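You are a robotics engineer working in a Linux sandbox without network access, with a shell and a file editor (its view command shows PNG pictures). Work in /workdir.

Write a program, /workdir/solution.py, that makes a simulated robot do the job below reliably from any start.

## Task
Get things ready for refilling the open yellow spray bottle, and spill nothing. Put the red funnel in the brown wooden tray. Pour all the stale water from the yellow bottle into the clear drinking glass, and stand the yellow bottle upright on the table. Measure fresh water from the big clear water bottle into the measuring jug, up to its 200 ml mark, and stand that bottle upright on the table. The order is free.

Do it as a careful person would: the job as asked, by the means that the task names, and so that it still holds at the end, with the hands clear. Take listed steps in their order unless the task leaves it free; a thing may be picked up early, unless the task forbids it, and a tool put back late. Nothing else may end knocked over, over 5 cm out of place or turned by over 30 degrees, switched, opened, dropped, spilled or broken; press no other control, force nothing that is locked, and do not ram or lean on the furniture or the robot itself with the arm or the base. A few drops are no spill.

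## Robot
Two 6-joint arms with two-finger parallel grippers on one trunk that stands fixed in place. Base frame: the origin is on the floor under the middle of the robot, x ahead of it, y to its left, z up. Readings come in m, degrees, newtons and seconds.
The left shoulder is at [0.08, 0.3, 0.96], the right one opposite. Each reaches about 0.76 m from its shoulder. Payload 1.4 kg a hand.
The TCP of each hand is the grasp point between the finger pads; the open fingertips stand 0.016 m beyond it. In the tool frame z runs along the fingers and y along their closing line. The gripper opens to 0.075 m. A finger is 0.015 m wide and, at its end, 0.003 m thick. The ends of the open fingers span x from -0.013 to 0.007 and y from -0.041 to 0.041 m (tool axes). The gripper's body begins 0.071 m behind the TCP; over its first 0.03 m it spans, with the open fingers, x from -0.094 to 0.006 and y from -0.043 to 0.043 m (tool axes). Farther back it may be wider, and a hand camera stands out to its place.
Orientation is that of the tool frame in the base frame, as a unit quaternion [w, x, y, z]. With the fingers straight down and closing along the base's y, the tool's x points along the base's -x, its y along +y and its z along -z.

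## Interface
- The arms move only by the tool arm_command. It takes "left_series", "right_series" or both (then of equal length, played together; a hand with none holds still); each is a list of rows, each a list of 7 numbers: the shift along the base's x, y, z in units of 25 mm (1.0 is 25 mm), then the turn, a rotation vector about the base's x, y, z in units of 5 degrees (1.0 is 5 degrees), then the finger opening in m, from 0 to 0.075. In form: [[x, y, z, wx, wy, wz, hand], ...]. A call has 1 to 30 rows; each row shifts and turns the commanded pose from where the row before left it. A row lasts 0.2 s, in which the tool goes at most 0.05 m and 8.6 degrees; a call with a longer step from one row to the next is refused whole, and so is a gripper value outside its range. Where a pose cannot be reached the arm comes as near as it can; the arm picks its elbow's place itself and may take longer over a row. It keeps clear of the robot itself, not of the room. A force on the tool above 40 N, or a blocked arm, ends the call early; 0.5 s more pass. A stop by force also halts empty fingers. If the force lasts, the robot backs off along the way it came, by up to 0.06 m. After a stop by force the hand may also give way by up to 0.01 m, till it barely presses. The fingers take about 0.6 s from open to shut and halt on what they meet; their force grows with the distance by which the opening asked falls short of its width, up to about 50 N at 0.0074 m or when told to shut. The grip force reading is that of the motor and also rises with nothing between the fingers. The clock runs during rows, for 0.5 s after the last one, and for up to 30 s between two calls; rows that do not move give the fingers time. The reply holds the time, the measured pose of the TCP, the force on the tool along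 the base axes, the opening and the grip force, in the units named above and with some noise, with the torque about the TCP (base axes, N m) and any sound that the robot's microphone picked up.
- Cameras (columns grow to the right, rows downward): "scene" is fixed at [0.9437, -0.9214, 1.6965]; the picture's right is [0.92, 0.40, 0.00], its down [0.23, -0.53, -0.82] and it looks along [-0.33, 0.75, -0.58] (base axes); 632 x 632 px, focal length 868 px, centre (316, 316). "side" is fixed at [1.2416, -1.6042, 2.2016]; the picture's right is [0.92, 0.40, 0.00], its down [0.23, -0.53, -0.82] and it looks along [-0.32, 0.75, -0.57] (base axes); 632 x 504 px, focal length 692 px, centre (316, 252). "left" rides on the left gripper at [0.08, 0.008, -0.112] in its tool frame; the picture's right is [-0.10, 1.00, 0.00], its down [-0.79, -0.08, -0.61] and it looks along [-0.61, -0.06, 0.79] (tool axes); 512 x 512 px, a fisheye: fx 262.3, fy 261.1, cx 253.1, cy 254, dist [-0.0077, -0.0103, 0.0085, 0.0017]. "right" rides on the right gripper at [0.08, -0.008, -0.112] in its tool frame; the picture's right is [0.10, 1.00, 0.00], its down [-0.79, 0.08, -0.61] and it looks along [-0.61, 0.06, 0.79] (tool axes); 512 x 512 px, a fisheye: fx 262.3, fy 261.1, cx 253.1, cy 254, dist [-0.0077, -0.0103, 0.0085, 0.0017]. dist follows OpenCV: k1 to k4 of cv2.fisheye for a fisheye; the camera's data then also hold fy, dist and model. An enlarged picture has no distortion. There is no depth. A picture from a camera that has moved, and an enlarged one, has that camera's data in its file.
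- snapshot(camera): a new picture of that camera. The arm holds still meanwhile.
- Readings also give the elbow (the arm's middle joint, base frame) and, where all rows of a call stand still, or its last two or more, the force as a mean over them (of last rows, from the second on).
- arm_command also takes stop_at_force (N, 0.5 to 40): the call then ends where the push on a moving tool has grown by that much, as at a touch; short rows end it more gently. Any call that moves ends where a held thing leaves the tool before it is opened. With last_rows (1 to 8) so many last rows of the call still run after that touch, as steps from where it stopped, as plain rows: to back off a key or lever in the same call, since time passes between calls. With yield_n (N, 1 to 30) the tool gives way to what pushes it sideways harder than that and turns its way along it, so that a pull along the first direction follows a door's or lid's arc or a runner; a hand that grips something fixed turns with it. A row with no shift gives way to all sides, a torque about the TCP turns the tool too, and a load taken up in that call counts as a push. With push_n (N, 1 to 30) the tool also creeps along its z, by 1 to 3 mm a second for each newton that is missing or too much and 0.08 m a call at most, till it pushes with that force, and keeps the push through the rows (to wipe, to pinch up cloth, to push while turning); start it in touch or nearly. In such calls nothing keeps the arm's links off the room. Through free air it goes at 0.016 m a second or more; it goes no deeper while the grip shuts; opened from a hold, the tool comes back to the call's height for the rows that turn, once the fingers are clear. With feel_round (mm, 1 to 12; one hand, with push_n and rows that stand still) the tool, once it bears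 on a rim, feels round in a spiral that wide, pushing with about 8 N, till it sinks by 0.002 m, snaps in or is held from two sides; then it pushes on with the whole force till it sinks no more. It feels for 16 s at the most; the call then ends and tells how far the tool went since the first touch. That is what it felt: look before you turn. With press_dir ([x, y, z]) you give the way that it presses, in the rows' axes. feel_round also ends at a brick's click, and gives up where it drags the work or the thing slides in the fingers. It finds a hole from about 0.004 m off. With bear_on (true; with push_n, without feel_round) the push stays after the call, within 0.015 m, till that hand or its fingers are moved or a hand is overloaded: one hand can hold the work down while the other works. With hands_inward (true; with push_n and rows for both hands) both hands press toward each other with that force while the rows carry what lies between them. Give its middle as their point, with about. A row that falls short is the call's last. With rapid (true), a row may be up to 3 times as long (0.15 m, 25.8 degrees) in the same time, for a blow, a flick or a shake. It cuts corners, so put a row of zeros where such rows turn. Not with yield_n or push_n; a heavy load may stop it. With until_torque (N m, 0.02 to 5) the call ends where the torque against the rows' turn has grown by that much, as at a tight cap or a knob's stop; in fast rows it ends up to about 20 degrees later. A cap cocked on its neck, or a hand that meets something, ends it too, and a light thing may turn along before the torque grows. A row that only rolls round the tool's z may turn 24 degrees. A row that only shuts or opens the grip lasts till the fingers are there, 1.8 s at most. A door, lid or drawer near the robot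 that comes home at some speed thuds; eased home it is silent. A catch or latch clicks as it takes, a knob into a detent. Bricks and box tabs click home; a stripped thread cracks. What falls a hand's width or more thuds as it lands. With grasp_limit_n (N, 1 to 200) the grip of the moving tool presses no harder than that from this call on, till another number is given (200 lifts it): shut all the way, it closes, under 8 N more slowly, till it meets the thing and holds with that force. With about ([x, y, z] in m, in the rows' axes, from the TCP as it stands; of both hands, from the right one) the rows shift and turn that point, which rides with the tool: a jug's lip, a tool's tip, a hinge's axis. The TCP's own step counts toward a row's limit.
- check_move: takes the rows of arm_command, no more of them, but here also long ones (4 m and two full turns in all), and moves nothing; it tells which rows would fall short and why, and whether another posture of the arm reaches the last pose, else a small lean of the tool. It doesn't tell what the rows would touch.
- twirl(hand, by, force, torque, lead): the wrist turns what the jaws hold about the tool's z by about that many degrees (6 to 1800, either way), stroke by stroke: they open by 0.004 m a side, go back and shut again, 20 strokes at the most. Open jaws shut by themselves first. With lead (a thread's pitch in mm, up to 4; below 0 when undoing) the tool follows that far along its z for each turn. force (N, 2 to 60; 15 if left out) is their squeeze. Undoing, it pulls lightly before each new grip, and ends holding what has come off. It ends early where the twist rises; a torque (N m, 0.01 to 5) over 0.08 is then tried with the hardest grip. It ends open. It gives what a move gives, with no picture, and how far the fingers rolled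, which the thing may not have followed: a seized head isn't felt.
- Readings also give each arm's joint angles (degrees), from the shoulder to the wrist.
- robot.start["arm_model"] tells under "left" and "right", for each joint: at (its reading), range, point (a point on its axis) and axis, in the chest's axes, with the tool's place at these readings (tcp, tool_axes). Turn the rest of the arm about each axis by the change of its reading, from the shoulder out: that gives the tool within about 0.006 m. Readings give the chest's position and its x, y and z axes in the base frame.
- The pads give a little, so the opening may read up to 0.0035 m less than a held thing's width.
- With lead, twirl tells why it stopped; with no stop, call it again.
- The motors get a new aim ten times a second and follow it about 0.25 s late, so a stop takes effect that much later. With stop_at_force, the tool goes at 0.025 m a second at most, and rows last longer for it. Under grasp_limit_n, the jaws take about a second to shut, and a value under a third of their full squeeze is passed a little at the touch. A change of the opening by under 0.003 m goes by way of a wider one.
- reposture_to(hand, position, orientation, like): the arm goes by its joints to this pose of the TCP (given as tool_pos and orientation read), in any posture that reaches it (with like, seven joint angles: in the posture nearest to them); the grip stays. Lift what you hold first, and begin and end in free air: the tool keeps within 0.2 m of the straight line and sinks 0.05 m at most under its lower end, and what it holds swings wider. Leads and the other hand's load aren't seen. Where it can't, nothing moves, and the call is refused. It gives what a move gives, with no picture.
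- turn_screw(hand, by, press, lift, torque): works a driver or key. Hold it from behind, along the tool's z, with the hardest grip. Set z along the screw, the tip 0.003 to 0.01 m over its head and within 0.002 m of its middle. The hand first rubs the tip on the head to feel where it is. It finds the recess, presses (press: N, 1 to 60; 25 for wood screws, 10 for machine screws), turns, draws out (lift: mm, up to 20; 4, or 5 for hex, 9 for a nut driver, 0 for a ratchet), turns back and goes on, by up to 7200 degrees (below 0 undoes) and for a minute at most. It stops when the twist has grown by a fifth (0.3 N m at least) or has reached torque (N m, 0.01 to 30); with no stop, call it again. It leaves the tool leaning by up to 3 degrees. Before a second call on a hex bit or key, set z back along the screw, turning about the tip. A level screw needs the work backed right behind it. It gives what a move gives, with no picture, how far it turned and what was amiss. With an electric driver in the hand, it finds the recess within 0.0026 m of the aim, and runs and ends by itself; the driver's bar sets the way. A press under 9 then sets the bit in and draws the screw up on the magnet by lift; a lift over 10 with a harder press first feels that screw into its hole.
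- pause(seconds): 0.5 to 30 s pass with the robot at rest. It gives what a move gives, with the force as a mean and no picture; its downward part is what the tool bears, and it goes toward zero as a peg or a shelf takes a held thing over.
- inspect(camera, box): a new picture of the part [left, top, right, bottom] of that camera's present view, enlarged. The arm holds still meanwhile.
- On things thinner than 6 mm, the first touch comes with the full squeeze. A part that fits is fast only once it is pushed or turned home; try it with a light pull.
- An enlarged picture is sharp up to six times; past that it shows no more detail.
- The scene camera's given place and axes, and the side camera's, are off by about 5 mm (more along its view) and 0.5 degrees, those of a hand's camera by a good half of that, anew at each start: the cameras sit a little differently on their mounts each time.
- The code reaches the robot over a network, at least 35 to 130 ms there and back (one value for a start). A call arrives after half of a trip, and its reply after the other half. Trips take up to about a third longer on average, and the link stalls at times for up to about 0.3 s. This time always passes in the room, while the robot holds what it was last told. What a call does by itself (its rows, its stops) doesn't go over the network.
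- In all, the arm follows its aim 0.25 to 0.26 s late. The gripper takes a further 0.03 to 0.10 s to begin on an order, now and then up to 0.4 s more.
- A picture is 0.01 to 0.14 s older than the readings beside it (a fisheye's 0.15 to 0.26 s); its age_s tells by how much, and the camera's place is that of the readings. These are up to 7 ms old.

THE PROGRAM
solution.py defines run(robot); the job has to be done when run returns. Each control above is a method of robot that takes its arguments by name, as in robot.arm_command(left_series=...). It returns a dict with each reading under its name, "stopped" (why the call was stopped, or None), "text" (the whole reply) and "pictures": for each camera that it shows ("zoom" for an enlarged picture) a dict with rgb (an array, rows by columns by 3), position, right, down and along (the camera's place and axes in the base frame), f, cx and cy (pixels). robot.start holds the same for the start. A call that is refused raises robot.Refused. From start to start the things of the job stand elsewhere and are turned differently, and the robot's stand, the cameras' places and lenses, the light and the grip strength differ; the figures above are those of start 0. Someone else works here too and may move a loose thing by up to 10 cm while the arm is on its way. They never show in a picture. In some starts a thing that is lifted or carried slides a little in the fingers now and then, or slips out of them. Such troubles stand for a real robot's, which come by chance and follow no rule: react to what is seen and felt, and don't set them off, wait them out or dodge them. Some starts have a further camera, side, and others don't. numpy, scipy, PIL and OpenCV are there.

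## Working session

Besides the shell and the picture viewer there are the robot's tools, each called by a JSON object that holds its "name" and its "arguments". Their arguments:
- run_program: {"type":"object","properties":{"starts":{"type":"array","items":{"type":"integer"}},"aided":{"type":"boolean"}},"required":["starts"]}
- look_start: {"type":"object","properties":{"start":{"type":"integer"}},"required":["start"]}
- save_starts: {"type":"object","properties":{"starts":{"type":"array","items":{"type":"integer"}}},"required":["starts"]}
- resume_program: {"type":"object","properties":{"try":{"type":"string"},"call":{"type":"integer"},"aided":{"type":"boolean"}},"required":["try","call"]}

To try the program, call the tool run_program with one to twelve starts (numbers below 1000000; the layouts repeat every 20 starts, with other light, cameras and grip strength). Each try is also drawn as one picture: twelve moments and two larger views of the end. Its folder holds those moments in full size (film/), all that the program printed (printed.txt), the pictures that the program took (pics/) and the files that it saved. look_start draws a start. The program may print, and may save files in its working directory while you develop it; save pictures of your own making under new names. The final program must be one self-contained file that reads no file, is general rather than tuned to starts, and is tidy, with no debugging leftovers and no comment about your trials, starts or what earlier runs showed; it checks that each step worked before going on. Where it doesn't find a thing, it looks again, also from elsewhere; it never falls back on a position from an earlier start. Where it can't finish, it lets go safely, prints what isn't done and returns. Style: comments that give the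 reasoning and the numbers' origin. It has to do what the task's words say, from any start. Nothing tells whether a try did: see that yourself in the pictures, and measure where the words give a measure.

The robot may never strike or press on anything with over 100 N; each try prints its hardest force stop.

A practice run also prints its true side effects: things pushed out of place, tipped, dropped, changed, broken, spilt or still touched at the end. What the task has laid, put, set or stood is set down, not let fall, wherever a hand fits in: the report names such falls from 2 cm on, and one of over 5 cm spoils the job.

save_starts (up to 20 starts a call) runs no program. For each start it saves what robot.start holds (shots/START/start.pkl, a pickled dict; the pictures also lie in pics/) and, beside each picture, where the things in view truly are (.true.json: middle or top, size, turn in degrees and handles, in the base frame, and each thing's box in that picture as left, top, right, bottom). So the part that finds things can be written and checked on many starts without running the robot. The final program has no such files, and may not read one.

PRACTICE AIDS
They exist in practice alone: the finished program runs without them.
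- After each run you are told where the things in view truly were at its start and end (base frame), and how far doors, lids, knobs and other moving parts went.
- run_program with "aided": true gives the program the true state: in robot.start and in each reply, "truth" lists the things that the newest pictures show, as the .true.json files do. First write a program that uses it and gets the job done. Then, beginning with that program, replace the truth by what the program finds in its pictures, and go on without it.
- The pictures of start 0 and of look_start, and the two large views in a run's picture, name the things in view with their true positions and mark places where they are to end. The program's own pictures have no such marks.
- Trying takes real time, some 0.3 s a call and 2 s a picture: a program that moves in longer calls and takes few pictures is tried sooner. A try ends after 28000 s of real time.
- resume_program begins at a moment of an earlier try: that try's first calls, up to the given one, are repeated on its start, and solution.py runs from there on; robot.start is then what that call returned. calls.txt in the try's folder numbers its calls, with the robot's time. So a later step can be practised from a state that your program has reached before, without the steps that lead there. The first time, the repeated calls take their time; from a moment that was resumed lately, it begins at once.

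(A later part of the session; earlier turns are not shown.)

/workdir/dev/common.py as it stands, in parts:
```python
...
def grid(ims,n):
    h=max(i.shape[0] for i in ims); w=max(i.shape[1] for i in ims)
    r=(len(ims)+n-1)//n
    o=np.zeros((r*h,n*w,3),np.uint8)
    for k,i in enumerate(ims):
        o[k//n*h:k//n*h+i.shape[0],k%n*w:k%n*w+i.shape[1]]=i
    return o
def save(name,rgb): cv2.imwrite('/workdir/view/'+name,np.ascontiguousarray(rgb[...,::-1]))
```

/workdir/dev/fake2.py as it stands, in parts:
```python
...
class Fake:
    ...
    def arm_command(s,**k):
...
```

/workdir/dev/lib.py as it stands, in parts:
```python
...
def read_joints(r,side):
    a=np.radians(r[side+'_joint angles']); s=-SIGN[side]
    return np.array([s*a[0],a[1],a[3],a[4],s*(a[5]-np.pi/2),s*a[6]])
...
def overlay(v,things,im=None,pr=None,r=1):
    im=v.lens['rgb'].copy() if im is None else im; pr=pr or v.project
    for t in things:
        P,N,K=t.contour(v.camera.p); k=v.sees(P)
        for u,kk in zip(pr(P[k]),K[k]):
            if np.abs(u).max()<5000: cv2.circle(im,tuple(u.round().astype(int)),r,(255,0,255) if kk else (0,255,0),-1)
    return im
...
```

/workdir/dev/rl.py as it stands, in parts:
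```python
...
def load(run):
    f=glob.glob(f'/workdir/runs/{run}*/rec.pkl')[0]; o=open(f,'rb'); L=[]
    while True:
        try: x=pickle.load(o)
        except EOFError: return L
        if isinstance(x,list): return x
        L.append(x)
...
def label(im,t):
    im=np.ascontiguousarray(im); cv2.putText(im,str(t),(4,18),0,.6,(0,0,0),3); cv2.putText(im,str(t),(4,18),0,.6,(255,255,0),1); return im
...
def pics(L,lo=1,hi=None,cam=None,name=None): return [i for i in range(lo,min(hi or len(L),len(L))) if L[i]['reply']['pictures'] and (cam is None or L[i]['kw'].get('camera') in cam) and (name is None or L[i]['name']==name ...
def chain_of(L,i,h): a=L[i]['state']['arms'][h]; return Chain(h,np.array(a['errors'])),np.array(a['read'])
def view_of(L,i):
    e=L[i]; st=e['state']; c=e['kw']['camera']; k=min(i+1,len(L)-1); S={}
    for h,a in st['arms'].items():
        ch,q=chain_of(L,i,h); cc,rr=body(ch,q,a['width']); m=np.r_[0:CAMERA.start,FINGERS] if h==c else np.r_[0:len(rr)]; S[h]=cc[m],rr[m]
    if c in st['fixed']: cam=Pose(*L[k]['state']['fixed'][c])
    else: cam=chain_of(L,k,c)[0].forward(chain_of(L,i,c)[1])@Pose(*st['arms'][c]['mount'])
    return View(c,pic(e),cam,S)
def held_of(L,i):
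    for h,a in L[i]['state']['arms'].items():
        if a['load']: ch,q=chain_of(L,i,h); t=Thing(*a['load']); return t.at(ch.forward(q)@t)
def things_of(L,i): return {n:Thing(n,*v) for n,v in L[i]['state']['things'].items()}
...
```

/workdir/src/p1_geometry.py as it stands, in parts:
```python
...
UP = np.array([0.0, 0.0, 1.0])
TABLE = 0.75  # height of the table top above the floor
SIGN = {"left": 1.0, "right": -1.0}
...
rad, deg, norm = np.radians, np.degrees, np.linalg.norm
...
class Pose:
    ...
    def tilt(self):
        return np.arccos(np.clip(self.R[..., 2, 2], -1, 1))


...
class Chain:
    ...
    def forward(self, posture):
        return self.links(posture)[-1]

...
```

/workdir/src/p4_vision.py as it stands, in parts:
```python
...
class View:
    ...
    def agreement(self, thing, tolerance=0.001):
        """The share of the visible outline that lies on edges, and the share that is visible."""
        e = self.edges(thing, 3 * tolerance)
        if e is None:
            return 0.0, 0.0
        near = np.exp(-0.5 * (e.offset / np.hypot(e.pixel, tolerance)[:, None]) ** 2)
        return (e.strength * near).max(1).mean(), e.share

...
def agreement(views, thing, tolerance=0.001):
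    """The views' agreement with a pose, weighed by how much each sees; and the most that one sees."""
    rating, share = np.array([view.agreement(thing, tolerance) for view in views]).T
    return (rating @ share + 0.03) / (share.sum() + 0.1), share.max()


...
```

View /workdir/runs/024_start55/film.png

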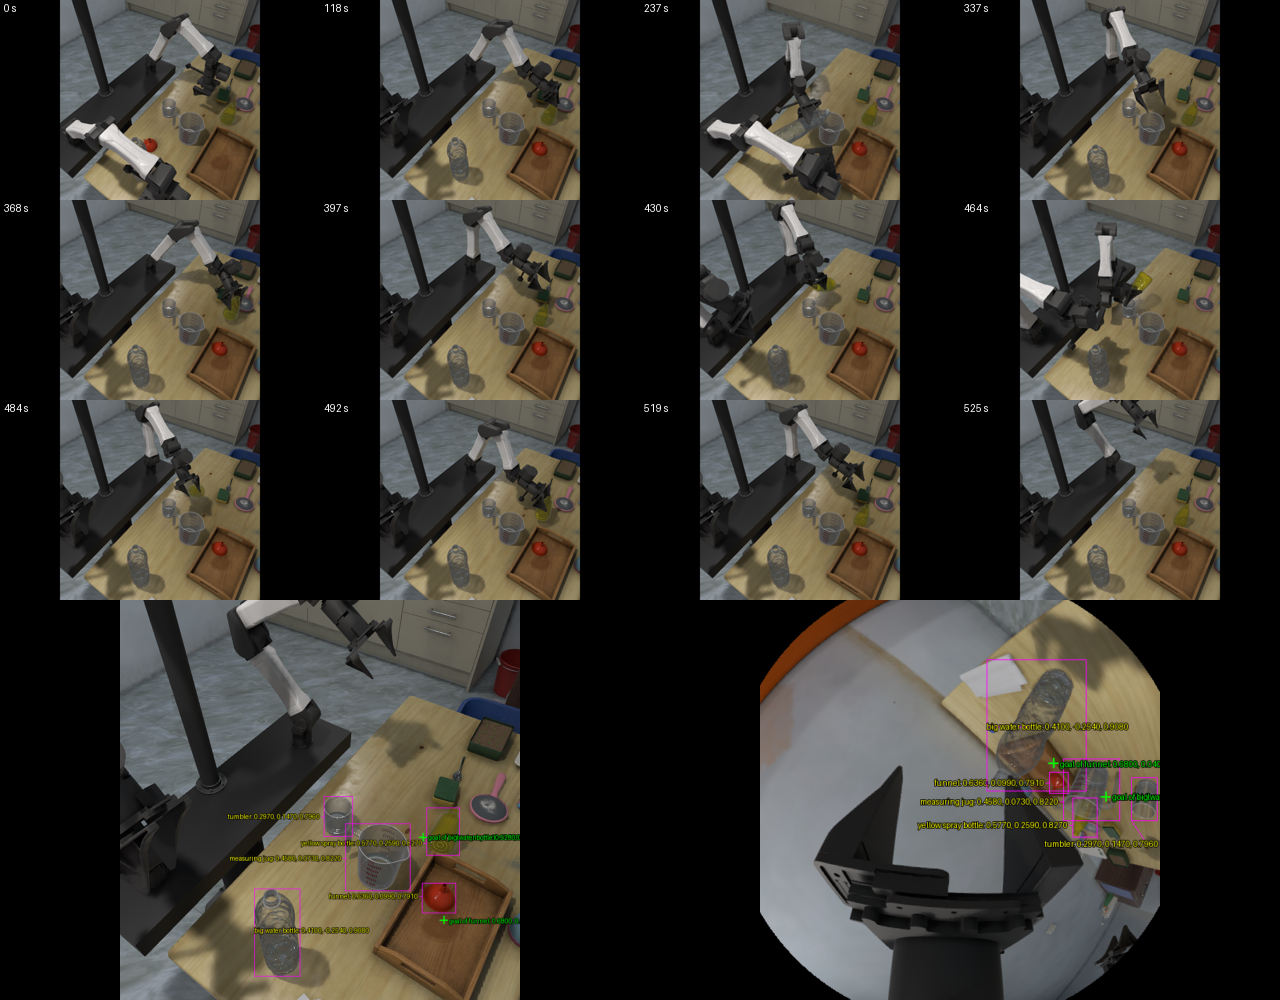

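```bash
cd /workdir/dev; export OMP_NUM_THREADS=1; cat > sl2.py <<'E'
from rl import *
for run,spans in (('024_start55',[(116,124),(473,488),(536,539)]),('023_start40',[(126,136)])):
    L=load(run)
    for a,b in spans:
        print(run)
        for i in range(a,b):
            e=L[i]; r=e['reply']
            if e['name'] in('snapshot','inspect'): continue
            h='left' if '55' in run else 'right'; ch,q=chain_of(L,i+1,h); T=ch.forward(read_joints(r,h)); t=held_of(L,i+1) or held_of(L,i)
            rows=e['kw'].get(h+'_series',[])
            print(i,e['name'][:7],len(rows),'t %.1f'%r['time'],'w %.1f F %.1f'%(r[h+'_gripper_width']*1000,r[h+'_gripper_force']),'tcp',((T.p-UP*TABLE)*1000).round(),'tilt %.0f'%deg(t.tilt()) if t else '',(r['stopped'] or '')[:20],[l for l in r['text'].split('\n') if 'thud' in l or 'ound' in l][:1])
E
python sl2.py; grep -v "hand [lr] \|level\|err {" ../runs/024_start45/log.txt | grep -B9 -A4 "out of the right" | cut -c1-150
```

```text
024_start55
117 arm_com 2 t 107.5 w 74.8 F 0.0 tcp [605. 295.  89.]   []
118 arm_com 5 t 109.4 w 61.3 F 32.3 tcp [605. 295.  89.] tilt 0  []
119 arm_com 5 t 111.0 w 61.3 F 32.5 tcp [601. 295.  96.] tilt 2  []
120 arm_com 5 t 113.3 w 23.8 F 36.1 tcp [608. 296. 157.] tilt 2 stopped in row 5 (le []
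121 pause 0 t 114.9 w 23.6 F 32.3 tcp [608. 296. 158.] tilt 2  []
122 repostu 0 t 115.7 w 23.6 F 31.8 tcp [627. 297. 158.] tilt 8  []
123 arm_com 4 t 117.1 w 23.6 F 32.2 tcp [611. 296. 157.] tilt 2  []
024_start55
474 arm_com 2 t 362.8 w 75.0 F 0.1 tcp [611. 293.  89.]   []
475 arm_com 5 t 364.7 w 61.3 F 32.4 tcp [611. 293.  88.] tilt 0  []
476 arm_com 5 t 366.2 w 61.3 F 32.3 tcp [610. 294.  96.] tilt 1  []
477 arm_com 5 t 367.8 w 61.3 F 32.5 tcp [608. 299. 138.] tilt 1  []
483 arm_com 4 t 370.0 w 61.3 F 32.3 tcp [599. 268. 168.] tilt 8  []
485 arm_com 10 t 372.8 w 19.9 F 0.0 tcp [546. 211. 245.] tilt 32 stopped in row 10 (l []
486 pause 0 t 374.4 w 0.0 F 2.0 tcp [546. 210. 245.] tilt 32  []
487 repostu 0 t 375.1 w 0.0 F 1.8 tcp [546. 210. 245.]   []
024_start55
537 arm_com 5 t 418.8 w 58.7 F 31.4 tcp [558. 252. 145.] tilt 10  []
023_start40
126 arm_com 2 t 134.6 w 75.0 F 0.2 tcp [423. 153.  90.]   []
127 arm_com 5 t 136.6 w 60.2 F 36.6 tcp [424. 153.  91.] tilt 0  []
128 arm_com 5 t 138.2 w 60.2 F 36.4 tcp [423. 151.  97.] tilt 1  []
129 arm_com 5 t 139.9 w 60.2 F 36.7 tcp [425. 149. 140.] tilt 1  []
133 arm_com 7 t 143.9 w 13.4 F 0.1 tcp [430. 135. 221.] tilt 14 stopped in row 7 (ri []
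134 pause 0 t 145.5 w 0.0 F 0.0 tcp [429. 136. 221.] tilt 14  []
135 repostu 0 t 146.3 w 0.0 F 0.0 tcp [429. 136. 221.]   []
331 280s    way l 2 goal [ 12 -36  98  67   5  45] gap 72
349 291s      load 0.42 d [-1.  -2.6 -2. ] tilt 82.9 > 81.3 w 0.0651
358 295s    gauge ['left', 'side', 'scene']
358 295s == stream r big wall 1037
461 368s    amount 198
468 374s == put r big wall 3378
468 374s    way r 6 goal [  6  32 114 -62   5   4] gap 50
506 394s      load 0.78 d [-0.1  3.3  4.2] tilt 0.3 > 4.8 w 0.0651
517 404s      lowered: foot 3.9 tilt 1.5
524 412s !! reach a pose is out of the right arm's reach 
524 412s == clear_hands  wall 3489
524 412s    way r 2 goal [-12 -36  98  67  -5 -45] gap 71
544 425s == clear_hands  wall 3521
547 425s end wall 3525 cpu 41
```

```bash
cd /workdir/dev; export OMP_NUM_THREADS=1; cat > mkrep.py <<'E'
from rl import *
import sys
run,force=sys.argv[1],float(sys.argv[2]); L=load(run); C=[L[int(i)]['kw'] for i in sys.argv[3:]]
open('/workdir/solution.py','w').write(f'''C={C!r}
def run(robot):
    for kw in C:
        h='left' if 'left_series' in kw else 'right'
        r=robot.arm_command(**dict(kw,grasp_limit_n={force}))
        print(r['time'],r[h+'_gripper_width'],r[h+'_gripper_force'],r[h+'_tool_pos'][2],(r['stopped'] or '')[:40])
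        if r['stopped']: break
    r=robot.pause(seconds=1); print(r[h+'_gripper_width'])
''')
E
python mkrep.py 024_start55 12 118 119 120 483 485; sed -n 116,121p ../runs/024_start55/calls.txt | cut -c1-100
```

```text
116 106.5 s snapshot
117 107.5 s arm_command
118 109.4 s arm_command
119 111.0 s arm_command
120 113.3 s arm_command
121 114.9 s pause
```

{"name": "resume_program", "arguments": {"try": "024_start55", "call": 117, "aided": false}}

```text
start 55: the program ran to its end; ended at 116 s after 4 calls; force stops 0; side effects: yellow sprayer is still touched; picture: runs/025_start55/film.png
truly, at the start (base frame, m): funnel middle [0.328, -0.085, 0.782], turned 168.0 degrees; tray top [0.68, 0.04, 0.759], turned -90.0 degrees; yellow spray bottle middle [0.601, 0.296, 0.827], turned -116.0 degrees; tumbler middle [0.297, 0.147, 0.796], turned 92.0 degrees; pine table top [0.528, 0.25, 0.75], turned -90.0 degrees; big water bottle middle [0.389, -0.231, 0.908], turned 35.0 degrees; measuring jug middle [0.458, 0.073, 0.822], turned 179.0 degrees; paper towel middle [0.579, -0.349, 0.757], its own corners [[0.492, -0.284, 0.754], [0.491, -0.286, 0.755], [0.685, -0.329, 0.757], [0.685, -0.328, 0.756]], 54% lying open; paper towel middle [0.578, -0.347, 0.755], its own corners [[0.491, -0.283, 0.752], [0.491, -0.283, 0.753], [0.684, -0.326, 0.755], [0.684, -0.326, 0.755]], 54% lying open; paper towel middle [0.587, -0.335, 0.752], its own corners [[0.525, -0.273, 0.752], [0.525, -0.274, 0.752], [0.672, -0.313, 0.752], [0.672, -0.313, 0.751]], 55% lying open; paper towel middle [0.586, -0.333, 0.751], its own corners [[0.526, -0.271, 0.75], [0.526, -0.271, 0.751], [0.67, -0.311, 0.751], [0.67, -0.311, 0.75]], 54% lying open; paper towel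 middle [0.592, -0.346, 0.754], its own corners [[0.518, -0.28, 0.754], [0.518, -0.28, 0.755], [0.69, -0.327, 0.754], [0.69, -0.327, 0.753]], 54% lying open; paper towel middle [0.594, -0.344, 0.753], its own corners [[0.522, -0.275, 0.753], [0.522, -0.275, 0.753], [0.692, -0.33, 0.751], [0.692, -0.329, 0.75]], 54% lying open; sponge middle [0.51, 0.45, 0.766]; bottle cap middle [0.75, -0.2, 0.759], turned -90.0 degrees; teaspoon middle [0.505, 0.59, 0.757], turned -82.0 degrees
truly, at the end (base frame, m): funnel middle [0.636, 0.099, 0.791], turned 175.0 degrees; tray top [0.68, 0.04, 0.759], turned -90.0 degrees; yellow spray bottle middle [0.604, 0.297, 0.828], turned -115.0 degrees; tumbler middle [0.297, 0.147, 0.796], turned 92.0 degrees; pine table top [0.528, 0.25, 0.75], turned -90.0 degrees; big water bottle middle [0.389, -0.231, 0.908], turned 35.0 degrees; measuring jug middle [0.458, 0.073, 0.822], turned 179.0 degrees; sponge middle [0.51, 0.45, 0.766]; hand mirror middle [0.64, 0.53, 0.756], turned -86.0 degrees; blue sprayer trigger middle [0.862, 0.171, 0.903], turned to -0.0 degrees (shut 0.0, open 24.0); blue sprayer nozzle middle [0.864, 0.176, 0.935], turned to 180.0 degrees (shut 0.0, open 180.0); spray head middle [0.854, 0.139, 0.847], turned -104.0 degrees; yellow sprayer nozzle middle [0.72, 0.526, 0.764], turned to 180.0 degrees (shut 0.0, open 180.0); yellow sprayer trigger middle [0.72, 0.549, 0.787], turned to -0.0 degrees (shut 0.0, open 24.0); wooden tray middle [0.68, 0.04, 0.781], turned -90.0 degrees; blue spray bottle middle [0.853, 0.132, 0.817], turned -104.0 degrees
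truly, parts that move: blue sprayer nozzle turns from 0 (shut) to 180 (open) degrees: 180 at the start, 180 to 180 on the way, 180 at the end; blue sprayer trigger turns from 0 (shut) to 24 (open) degrees: -0 at the start, -0 to -0 on the way, -0 at the end; yellow sprayer nozzle turns from 0 (shut) to 180 (open) degrees: 180 at the start, 180 to 180 on the way, 180 at the end; yellow sprayer trigger turns from 0 (shut) to 24 (open) degrees: -0 at the start, -0 to -0 on the way, -0 at the end
110.0 0.0619 10.9 0.8366 
111.6 0.0619 10.1 0.8443 
113.9 0.0424 0.0 0.9069 stopped in row 5 (left hand): the held t
0.024
```

```bash
cd /workdir/dev; export OMP_NUM_THREADS=1; cat > mkrep.py <<'E'
from rl import *
import sys
run,force=sys.argv[1],float(sys.argv[2]); L=load(run); C=[(L[i]['name'],L[i]['kw']) for i in range(int(sys.argv[3]),int(sys.argv[4])+1)]
open('/workdir/solution.py','w').write(f'''C={C!r}
def run(robot):
    for name,kw in C:
        if name!='arm_command': getattr(robot,name)(**kw); continue
        h='left' if 'left_series' in kw else 'right'
        r=robot.arm_command(**dict(kw,grasp_limit_n={force}))
        print(r['time'],r[h+'_gripper_width'],r[h+'_gripper_force'],r[h+'_tool_pos'][2],(r['stopped'] or '')[:40])
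        if r['stopped']: break
    r=robot.pause(seconds=1); print(r[h+'_gripper_width'])
''')
E
python mkrep.py 024_start55 12 475 485
```

```text
(no output)
```

{"name": "resume_program", "arguments": {"try": "024_start55", "call": 474, "aided": false}}

```text
start 55: the program ran to its end; ended at 373 s after 12 calls; force stops 0; side effects: yellow sprayer is still touched; picture: runs/026_start55/film.png
truly, at the start (base frame, m): funnel middle [0.328, -0.085, 0.782], turned 168.0 degrees; tray top [0.68, 0.04, 0.759], turned -90.0 degrees; yellow spray bottle middle [0.601, 0.296, 0.827], turned -116.0 degrees; tumbler middle [0.297, 0.147, 0.796], turned 92.0 degrees; pine table top [0.528, 0.25, 0.75], turned -90.0 degrees; big water bottle middle [0.389, -0.231, 0.908], turned 35.0 degrees; measuring jug middle [0.458, 0.073, 0.822], turned 179.0 degrees; paper towel middle [0.579, -0.349, 0.757], its own corners [[0.492, -0.284, 0.754], [0.491, -0.286, 0.755], [0.685, -0.329, 0.757], [0.685, -0.328, 0.756]], 54% lying open; paper towel middle [0.578, -0.347, 0.755], its own corners [[0.491, -0.283, 0.752], [0.491, -0.283, 0.753], [0.684, -0.326, 0.755], [0.684, -0.326, 0.755]], 54% lying open; paper towel middle [0.587, -0.335, 0.752], its own corners [[0.525, -0.273, 0.752], [0.525, -0.274, 0.752], [0.672, -0.313, 0.752], [0.672, -0.313, 0.751]], 55% lying open; paper towel middle [0.586, -0.333, 0.751], its own corners [[0.526, -0.271, 0.75], [0.526, -0.271, 0.751], [0.67, -0.311, 0.751], [0.67, -0.311, 0.75]], 54% lying open; paper towel middle [0.592, -0.346, 0.754], its own corners [[0.518, -0.28, 0.754], [0.518, -0.28, 0.755], [0.69, -0.327, 0.754], [0.69, -0.327, 0.753]], 54% lying open; paper towel middle [0.594, -0.344, 0.753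], its own corners [[0.522, -0.275, 0.753], [0.522, -0.275, 0.753], [0.692, -0.33, 0.751], [0.692, -0.329, 0.75]], 54% lying open; sponge middle [0.51, 0.45, 0.766]; bottle cap middle [0.75, -0.2, 0.759], turned -90.0 degrees; teaspoon middle [0.505, 0.59, 0.757], turned -82.0 degrees
truly, at the end (base frame, m): funnel middle [0.636, 0.099, 0.791], turned 175.0 degrees; tray top [0.68, 0.04, 0.759], turned -90.0 degrees; yellow spray bottle middle [0.546, 0.219, 0.979], turned -141.0 degrees; tumbler middle [0.297, 0.147, 0.796], turned 92.0 degrees; pine table top [0.528, 0.25, 0.75], turned -90.0 degrees; big water bottle middle [0.394, -0.219, 0.908], turned 51.0 degrees; measuring jug middle [0.458, 0.073, 0.822], turned 179.0 degrees; wooden tray middle [0.68, 0.04, 0.781], turned -90.0 degrees; blue sprayer nozzle middle [0.864, 0.176, 0.935], turned to 180.0 degrees (shut 0.0, open 180.0); sponge middle [0.51, 0.45, 0.766]; spray head middle [0.854, 0.139, 0.847], turned -104.0 degrees; blue sprayer trigger middle [0.862, 0.171, 0.903], turned to -0.0 degrees (shut 0.0, open 24.0); blue spray bottle middle [0.853, 0.132, 0.817], turned -104.0 degrees; hand mirror middle [0.64, 0.53, 0.756], turned -86.0 degrees; yellow sprayer nozzle middle [0.72, 0.526, 0.764], turned to 180.0 degrees (shut 0.0, open 180.0); teaspoon middle [0.505, 0.59, 0.757], turned -82.0 degrees
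truly, parts that move: yellow sprayer nozzle turns from 0 (shut) to 180 (open) degrees: 180 at the start, 180 to 180 on the way, 180 at the end; yellow sprayer trigger turns from 0 (shut) to 24 (open) degrees: -0 at the start, -0 to -0 on the way, -0 at the end; blue sprayer trigger turns from 0 (shut) to 24 (open) degrees: -0 at the start, -0 to -0 on the way, -0 at the end; blue sprayer nozzle turns from 0 (shut) to 180 (open) degrees: 180 at the start, 180 to 180 on the way, 180 at the end
364.2 0.0622 12.6 0.8381 
365.8 0.0622 12.4 0.8444 
367.3 0.0622 12.4 0.8869 
368.9 0.0622 12.4 0.9158 
371.5 0.0622 12.2 0.9871 
0.0622
```

```bash
cd /workdir/dev; export OMP_NUM_THREADS=1; python mkrep.py 024_start55 40 475 485
```

```text
(no output)
```

{"name": "resume_program", "arguments": {"try": "024_start55", "call": 474, "aided": false}}

```text
start 55: the program ran to its end; ended at 372 s after 12 calls; force stops 0; side effects: yellow sprayer is still touched; picture: runs/027_start55/film.png
truly, at the start (base frame, m): funnel middle [0.328, -0.085, 0.782], turned 168.0 degrees; tray top [0.68, 0.04, 0.759], turned -90.0 degrees; yellow spray bottle middle [0.601, 0.296, 0.827], turned -116.0 degrees; tumbler middle [0.297, 0.147, 0.796], turned 92.0 degrees; pine table top [0.528, 0.25, 0.75], turned -90.0 degrees; big water bottle middle [0.389, -0.231, 0.908], turned 35.0 degrees; measuring jug middle [0.458, 0.073, 0.822], turned 179.0 degrees; paper towel middle [0.579, -0.349, 0.757], its own corners [[0.492, -0.284, 0.754], [0.491, -0.286, 0.755], [0.685, -0.329, 0.757], [0.685, -0.328, 0.756]], 54% lying open; paper towel middle [0.578, -0.347, 0.755], its own corners [[0.491, -0.283, 0.752], [0.491, -0.283, 0.753], [0.684, -0.326, 0.755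], [0.684, -0.326, 0.755]], 54% lying open; paper towel middle [0.587, -0.335, 0.752], its own corners [[0.525, -0.273, 0.752], [0.525, -0.274, 0.752], [0.672, -0.313, 0.752], [0.672, -0.313, 0.751]], 55% lying open; paper towel middle [0.586, -0.333, 0.751], its own corners [[0.526, -0.271, 0.75], [0.526, -0.271, 0.751], [0.67, -0.311, 0.751], [0.67, -0.311, 0.75]], 54% lying open; paper towel middle [0.592, -0.346, 0.754], its own corners [[0.518, -0.28, 0.754], [0.518, -0.28, 0.755], [0.69, -0.327, 0.754], [0.69, -0.327, 0.753]], 54% lying open; paper towel middle [0.594, -0.344, 0.753], its own corners [[0.522, -0.275, 0.753], [0.522, -0.275, 0.753], [0.692, -0.33, 0.751], [0.692, -0.329, 0.75]], 54% lying open; sponge middle [0.51, 0.45, 0.766]; bottle cap middle [0.75, -0.2, 0.759], turned -90.0 degrees; teaspoon middle [0.505, 0.59, 0.757], turned -82.0 degrees
truly, at the end (base frame, m): funnel middle [0.636, 0.099, 0.791], turned 175.0 degrees; tray top [0.68, 0.04, 0.759], turned -90.0 degrees; yellow spray bottle middle [0.545, 0.221, 0.974], turned -140.0 degrees; tumbler middle [0.297, 0.147, 0.796], turned 92.0 degrees; pine table top [0.528, 0.25, 0.75], turned -90.0 degrees; big water bottle middle [0.394, -0.219, 0.908], turned 51.0 degrees; measuring jug middle [0.458, 0.073, 0.822], turned 179.0 degrees; wooden tray middle [0.68, 0.04, 0.781], turned -90.0 degrees; sponge middle [0.51, 0.45, 0.766]; blue sprayer nozzle middle [0.864, 0.176, 0.935], turned to 180.0 degrees (shut 0.0, open 180.0); spray head middle [0.854, 0.139, 0.847], turned -104.0 degrees; blue sprayer trigger middle [0.862, 0.171, 0.903], turned to -0.0 degrees (shut 0.0, open 24.0); blue spray bottle middle [0.853, 0.132, 0.817], turned -104.0 degrees; hand mirror middle [0.64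, 0.53, 0.756], turned -86.0 degrees; yellow sprayer nozzle middle [0.72, 0.526, 0.764], turned to 180.0 degrees (shut 0.0, open 180.0); teaspoon middle [0.505, 0.59, 0.757], turned -82.0 degrees
truly, parts that move: yellow sprayer nozzle turns from 0 (shut) to 180 (open) degrees: 180 at the start, 180 to 180 on the way, 180 at the end; yellow sprayer trigger turns from 0 (shut) to 24 (open) degrees: -0 at the start, -0 to -0 on the way, -0 at the end; blue sprayer trigger turns from 0 (shut) to 24 (open) degrees: -0 at the start, -0 to -0 on the way, -0 at the end; blue sprayer nozzle turns from 0 (shut) to 180 (open) degrees: 180 at the start, 180 to 180 on the way, 180 at the end
363.6 0.0616 32.7 0.8385 
365.2 0.0616 32.1 0.845 
366.7 0.0616 32.3 0.8864 
368.3 0.0616 32.6 0.9171 
370.9 0.0604 30.3 0.9853 
0.0604
```

```bash
cd /workdir/dev; export OMP_NUM_THREADS=1; cat > mkrep2.py <<'E'
from rl import *
import sys
L=load('024_start55'); S=[L[i]['kw']['left_series'] for i in (475,476,477,483,485)]
back=lambda s:[[-v for v in r[:6]]+[r[6]] for r in s[::-1]]
S+=[back(S[4]),back(S[3]),S[3],S[4]]*6
open('/workdir/solution.py','w').write(f'''S={S!r}
def run(robot):
    out=[]
    for s in S:
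        r=robot.arm_command(left_series=s,grasp_limit_n={sys.argv[1]})
        out.append(round(r['left_gripper_width']*1000,1))
        if r['stopped']: out.append(r['stopped'][:50]); break
    print(out)
''')
E
python mkrep2.py 15
```

```text
(no output)
```

{"name": "resume_program", "arguments": {"try": "024_start55", "call": 474, "aided": false}}

```text
start 55: the program ran to its end; ended at 389 s after 14 calls; force stops 0; side effects: yellow sprayer was dropped, not set down; picture: runs/028_start55/film.png
truly, at the start (base frame, m): funnel middle [0.328, -0.085, 0.782], turned 168.0 degrees; tray top [0.68, 0.04, 0.759], turned -90.0 degrees; yellow spray bottle middle [0.601, 0.296, 0.827], turned -116.0 degrees; tumbler middle [0.297, 0.147, 0.796], turned 92.0 degrees; pine table top [0.528, 0.25, 0.75], turned -90.0 degrees; big water bottle middle [0.389, -0.231, 0.908], turned 35.0 degrees; measuring jug middle [0.458, 0.073, 0.822], turned 179.0 degrees; paper towel middle [0.579, -0.349, 0.757], its own corners [[0.492, -0.284, 0.754], [0.491, -0.286, 0.755], [0.685, -0.329, 0.757], [0.685, -0.328, 0.756]], 54% lying open; paper towel middle [0.578, -0.347, 0.755], its own corners [[0.491, -0.283, 0.752], [0.491, -0.283, 0.753], [0.684, -0.326, 0.755], [0.684, -0.326, 0.755]], 54% lying open; paper towel middle [0.587, -0.335, 0.752], its own corners [[0.525, -0.273, 0.752], [0.525, -0.274, 0.752], [0.672, -0.313, 0.752], [0.672, -0.313, 0.751]], 55% lying open; paper towel middle [0.586, -0.333, 0.751], its own corners [[0.526, -0.271, 0.75], [0.526, -0.271, 0.751], [0.67, -0.311, 0.751], [0.67, -0.311, 0.75]], 54% lying open; paper towel middle [0.592, -0.346, 0.754], its own corners [[0.518, -0.28, 0.754], [0.518, -0.28, 0.755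], [0.69, -0.327, 0.754], [0.69, -0.327, 0.753]], 54% lying open; paper towel middle [0.594, -0.344, 0.753], its own corners [[0.522, -0.275, 0.753], [0.522, -0.275, 0.753], [0.692, -0.33, 0.751], [0.692, -0.329, 0.75]], 54% lying open; sponge middle [0.51, 0.45, 0.766]; bottle cap middle [0.75, -0.2, 0.759], turned -90.0 degrees; teaspoon middle [0.505, 0.59, 0.757], turned -82.0 degrees
truly, at the end (base frame, m): funnel middle [0.636, 0.099, 0.791], turned 175.0 degrees; tray top [0.68, 0.04, 0.759], turned -90.0 degrees; yellow spray bottle middle [0.606, 0.284, 0.827], turned -111.0 degrees; tumbler middle [0.297, 0.147, 0.796], turned 92.0 degrees; pine table top [0.528, 0.25, 0.75], turned -90.0 degrees; big water bottle middle [0.394, -0.219, 0.908], turned 51.0 degrees; measuring jug middle [0.458, 0.073, 0.822], turned 179.0 degrees; sponge middle [0.51, 0.45, 0.766]; blue sprayer nozzle middle [0.864, 0.176, 0.935], turned to 180.0 degrees (shut 0.0, open 180.0); blue sprayer trigger middle [0.862, 0.171, 0.903], turned to -0.0 degrees (shut 0.0, open 24.0); spray head middle [0.854, 0.139, 0.847], turned -104.0 degrees; hand mirror middle [0.64, 0.53, 0.756], turned -86.0 degrees; wooden tray middle [0.68, 0.04, 0.781], turned -90.0 degrees; blue spray bottle middle [0.853, 0.132, 0.817], turned -104.0 degrees; yellow sprayer nozzle middle [0.72, 0.526, 0.764], turned to 180.0 degrees (shut 0.0, open 180.0); yellow sprayer trigger middle [0.72, 0.549, 0.787], turned to -0.0 degrees (shut 0.0, open 24.0)
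truly, parts that move: yellow sprayer nozzle turns from 0 (shut) to 180 (open) degrees: 180 at the start, 180 to 180 on the way, 180 at the end; yellow sprayer trigger turns from 0 (shut) to 24 (open) degrees: -0 at the start, -0 to -0 on the way, -0 at the end; blue sprayer trigger turns from 0 (shut) to 24 (open) degrees: -0 at the start, -0 to -0 on the way, -0 at the end; blue sprayer nozzle turns from 0 (shut) to 180 (open) degrees: 180 at the start, 180 to 180 on the way, 180 at the end
[62.2, 62.2, 62.2, 62.2, 62.2, 62.2, 62.2, 62.2, 62.2, 62.2, 62.2, 62.2, 60.7, 49.0, 'stopped in row 10 (left hand): the held thing left']
```

```bash
cd /workdir/dev; export OMP_NUM_THREADS=1; python mkrep2.py 40
```

```text
(no output)
```

{"name": "resume_program", "arguments": {"try": "024_start55", "call": 474, "aided": false}}

```text
start 55: the program ran to its end; ended at 417 s after 29 calls; force stops 0; side effects: yellow sprayer is still touched; picture: runs/029_start55/film.png
truly, at the start (base frame, m): funnel middle [0.328, -0.085, 0.782], turned 168.0 degrees; tray top [0.68, 0.04, 0.759], turned -90.0 degrees; yellow spray bottle middle [0.601, 0.296, 0.827], turned -116.0 degrees; tumbler middle [0.297, 0.147, 0.796], turned 92.0 degrees; pine table top [0.528, 0.25, 0.75], turned -90.0 degrees; big water bottle middle [0.389, -0.231, 0.908], turned 35.0 degrees; measuring jug middle [0.458, 0.073, 0.822], turned 179.0 degrees; paper towel middle [0.579, -0.349, 0.757], its own corners [[0.492, -0.284, 0.754], [0.491, -0.286, 0.755], [0.685, -0.329, 0.757], [0.685, -0.328, 0.756]], 54% lying open; paper towel middle [0.578, -0.347, 0.755], its own corners [[0.491, -0.283, 0.752], [0.491, -0.283, 0.753], [0.684, -0.326, 0.755], [0.684, -0.326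, 0.755]], 54% lying open; paper towel middle [0.587, -0.335, 0.752], its own corners [[0.525, -0.273, 0.752], [0.525, -0.274, 0.752], [0.672, -0.313, 0.752], [0.672, -0.313, 0.751]], 55% lying open; paper towel middle [0.586, -0.333, 0.751], its own corners [[0.526, -0.271, 0.75], [0.526, -0.271, 0.751], [0.67, -0.311, 0.751], [0.67, -0.311, 0.75]], 54% lying open; paper towel middle [0.592, -0.346, 0.754], its own corners [[0.518, -0.28, 0.754], [0.518, -0.28, 0.755], [0.69, -0.327, 0.754], [0.69, -0.327, 0.753]], 54% lying open; paper towel middle [0.594, -0.344, 0.753], its own corners [[0.522, -0.275, 0.753], [0.522, -0.275, 0.753], [0.692, -0.33, 0.751], [0.692, -0.329, 0.75]], 54% lying open; sponge middle [0.51, 0.45, 0.766]; bottle cap middle [0.75, -0.2, 0.759], turned -90.0 degrees; teaspoon middle [0.505, 0.59, 0.757], turned -82.0 degrees
truly, at the end (base frame, m): funnel middle [0.636, 0.099, 0.791], turned 175.0 degrees; tray top [0.68, 0.04, 0.759], turned -90.0 degrees; yellow spray bottle middle [0.547, 0.223, 0.973], turned -139.0 degrees; tumbler middle [0.297, 0.147, 0.796], turned 92.0 degrees; pine table top [0.528, 0.25, 0.75], turned -90.0 degrees; big water bottle middle [0.394, -0.219, 0.908], turned 51.0 degrees; measuring jug middle [0.458, 0.073, 0.822], turned 179.0 degrees; wooden tray middle [0.68, 0.04, 0.781], turned -90.0 degrees; sponge middle [0.51, 0.45, 0.766]; blue sprayer nozzle middle [0.864, 0.176, 0.935], turned to 180.0 degrees (shut 0.0, open 180.0); spray head middle [0.854, 0.139, 0.847], turned -104.0 degrees; blue sprayer trigger middle [0.862, 0.171, 0.903], turned to -0.0 degrees (shut 0.0, open 24.0); blue spray bottle middle [0.853, 0.132, 0.817], turned -104.0 degrees; hand mirror middle [0.64, 0.53, 0.756],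 turned -86.0 degrees; yellow sprayer nozzle middle [0.72, 0.526, 0.764], turned to 180.0 degrees (shut 0.0, open 180.0); teaspoon middle [0.505, 0.59, 0.757], turned -82.0 degrees
truly, parts that move: yellow sprayer nozzle turns from 0 (shut) to 180 (open) degrees: 180 at the start, 180 to 180 on the way, 180 at the end; yellow sprayer trigger turns from 0 (shut) to 24 (open) degrees: -0 at the start, -0 to -0 on the way, -0 at the end; blue sprayer trigger turns from 0 (shut) to 24 (open) degrees: -0 at the start, -0 to -0 on the way, -0 at the end; blue sprayer nozzle turns from 0 (shut) to 180 (open) degrees: 180 at the start, 180 to 180 on the way, 180 at the end
[61.6, 61.6, 61.6, 61.6, 61.6, 61.6, 61.6, 61.6, 61.6, 61.6, 61.6, 61.6, 61.6, 61.6, 61.6, 61.6, 61.6, 61.6, 61.6, 61.6, 61.6, 61.6, 61.6, 61.6, 61.6, 59.2, 59.2, 59.2, 59.2]
```

```bash
cd /workdir/dev; export OMP_NUM_THREADS=1; cat > pt1.py <<'E'
from rl import *
import sys
run,a,b,h=sys.argv[1],int(sys.argv[2]),int(sys.argv[3]),sys.argv[4]; L=load(run)
for i in range(a,b):
    e=L[i]; r=e['reply']
    if e['name'] in('inspect','snapshot'): print(i,e['kw']['camera'],end='; '); continue
    ch,q=chain_of(L,i,h); T=ch.forward(read_joints(r,h)); t=held_of(L,i+1)
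    print('\n',i,e['name'][:4],'w %.0f'%(r[h+'_gripper_width']*1000),'tcp',((T.p-UP*TABLE)*1000).round().astype(int),'F',np.round(r[h+'_ft_force']).astype(int),'foot %s'%((t.p-UP*TABLE)*1000).round().astype(int) if t else '',end=' ')
print(things_of(L,b)['big bottle'].p,deg(q).round())
E
python pt1.py 024_start45 508 526 right; python pt1.py 024_start55 405 427 left; grep -E "^(40[0-9]|41[0-9]|42[0-5]) .*hand" ../runs/024_start55/log.txt | cut -c1-150
```

```text
 508 repo w 65 tcp [ 647 -252  228] F [-1  1  0] foot [ 629 -244   47] 
 509 repo w 65 tcp [ 647 -253  220] F [-4 -1  2] foot [ 631 -248   40] 
 510 repo w 65 tcp [ 647 -254  214] F [ 2 -1  0] foot [ 634 -250   33] 
 511 repo w 65 tcp [ 648 -255  206] F [-1  0  0] foot [ 635 -254   24] 
 512 repo w 65 tcp [ 648 -257  199] F [0 0 2] foot [ 638 -258   18] 
 513 repo w 65 tcp [ 648 -257  194] F [-1  0  0] foot [ 640 -258   13] 
 514 repo w 65 tcp [ 648 -257  191] F [ 0 -1 -1] foot [ 640 -257   10] 
 515 repo w 65 tcp [ 648 -257  185] F [-4 -1  2] foot [ 639 -258    4] 
 516 repo w 65 tcp [ 648 -257  185] F [-2 -1  0] foot [ 641 -257    4] 
 517 repo w 65 tcp [ 648 -257  185] F [-3  0  2] foot [ 644 -256    4] 
 518 arm_ w 65 tcp [ 648 -257  186] F [0 0 0]  
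 519 arm_ w 75 tcp [ 648 -257  186] F [0 0 1]  520 right; 
 521 arm_ w 75 tcp [ 651 -257  182] F [-4  1  0]  
 522 arm_ w 75 tcp [ 634 -257  173] F [ 4  0 -4]  
 523 arm_ w 75 tcp [ 612 -257  179] F [ 3 -1 -2]  
 524 arm_ w 75 tcp [ 593 -257  180] F [ 2  0 -2]  
 525 arm_ w 75 tcp [ 603 -287  220] F [ 2  0 -2]  [ 0.644 -0.256  0.75 ] [  6.  37. 132. -87.   4.  -0.]

 405 repo w 65 tcp [ 397 -240  213] F [ 0 -2  1] foot [ 389 -233   22] 
 406 repo w 65 tcp [ 397 -238  210] F [ 2 -3  0] foot [ 390 -233   20] 
 407 repo w 65 tcp [ 397 -238  207] F [-1  1  0] foot [ 390 -232   16] 
 408 repo w 65 tcp [ 396 -239  202] F [ 2 -3 -1] foot [ 389 -233   12] 
 409 repo w 65 tcp [ 397 -238  197] F [0 0 1] foot [ 390 -232    7] 
 410 repo w 65 tcp [ 397 -238  194] F [-3  3  1] foot [ 390 -232    3] 
 411 repo w 65 tcp [ 397 -239  189] F [0 0 0] foot [ 390 -233   -1] 
 412 repo w 65 tcp [ 397 -238  188] F [-1  1  1] foot [ 391 -233   -2] 
 413 repo w 65 tcp [ 398 -239  189] F [-1  0  2] foot [ 392 -236   -2] 
 414 arm_ w 65 tcp [ 398 -239  188] F [0 0 0]  
 415 arm_ w 75 tcp [ 398 -239  188] F [0 0 1]  416 left; 
 417 arm_ w 75 tcp [ 399 -240  187] F [-1  1 -2]  
 418 arm_ w 75 tcp [ 400 -241  188] F [-1  2  0]  
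 419 arm_ w 75 tcp [ 391 -226  183] F [ 3 -4 -1]  
 420 arm_ w 75 tcp [ 379 -207  188] F [ 3 -3 -1]  
 421 arm_ w 75 tcp [ 370 -190  190] F [ 1 -3 -2]  
 422 arm_ w 75 tcp [ 359 -173  191] F [ 2 -3 -2]  423 left; 424 scene; 425 side; 
 426 arm_ w 75 tcp [ 370 -153  173] F [ 1 -1  1]  [ 0.393 -0.237  0.75 ] [-56.  30. 122. -59.   4.  -3.]
401 307s      hand l NO blur 5>5 [-0.8 -0.4  2.9] d 0.0 0.0 
402 307s      hand r ok blur 4>2 [ 3.8 -0.1 -1.2] d 1.6 0.4 j0.86/0.5 g0.83/0.9 t0.66/0.4
416 318s      hand l NO blur 7>7 [-0.8 -0.4  2.9] d 0.0 0.0 b0.30/0.6
423 326s      hand l ok blur 7>2 [-1.  -0.4  2.6] d 9.7 1.2 b0.55/0.7
425 326s == clear_hands  wall 2748
```

```bash
cd /workdir/dev; export OMP_NUM_THREADS=1; cat > ov3.py <<'E'
from rl import *
L=load('024_start55'); ims=[]
for end in (192,242,403):
    I=[i for i in pics(L,end-7,end+1)]; t=held_of(L,end+1); print(end,[(i,L[i]['name'][:3],L[i]['kw']['camera']) for i in I])
    row=[]
    for i in I:
        if L[i]['name']=='snapshot' and L[i]['kw']['camera'] in('scene','side'): continue
        v=view_of(L,i); im=overlay(v,[t],r=1+(L[i]['name']=='inspect')*0); 
        if L[i]['kw']['camera'] in SIGN: im=im[::-1,::-1]
        row.append(label(cv2.resize(np.ascontiguousarray(im),(420,420),interpolation=cv2.INTER_AREA),'%d %s %.2f/%.1f'%(i,L[i]['kw']['camera'],*v.agreement(t))))
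    ims+=(row+[np.zeros((420,420,3),np.uint8)]*4)[:4]
save('a.png',grid(ims,4))
E
python ov3.py; grep -E "^(1[89][0-9]|2[0-4][0-9]) .*hand l" ../runs/024_start55/log.txt | cut -c1-130
```

```text
192 [(188, 'sna', 'scene'), (189, 'sna', 'side'), (190, 'sna', 'left'), (191, 'sna', 'right'), (192, 'ins', 'scene')]
242 [(237, 'sna', 'scene'), (238, 'sna', 'side'), (239, 'sna', 'left'), (240, 'sna', 'right'), (241, 'ins', 'scene'), (242, 'ins', 'side')]
403 [(397, 'sna', 'scene'), (399, 'sna', 'scene'), (400, 'sna', 'side'), (401, 'sna', 'left'), (402, 'sna', 'right'), (403, 'ins', 'scene')]
190 171s      hand l NO blur 5>5 [-0.3  0.3  2.3] d 0.0 0.0 
213 184s      hand l ok blur 6>1 [-0.6 -0.3  2.9] d 2.6 0.7 j0.69/0.6 t0.56/1.0 f0.41/1.0 y0.60/0.8
239 200s      hand l ok blur 3>1 [-0.8 -0.4  2.9] d 1.6 0.3 j0.77/0.5 t0.54/0.6 f0.53/0.4 y0.32/0.4
```

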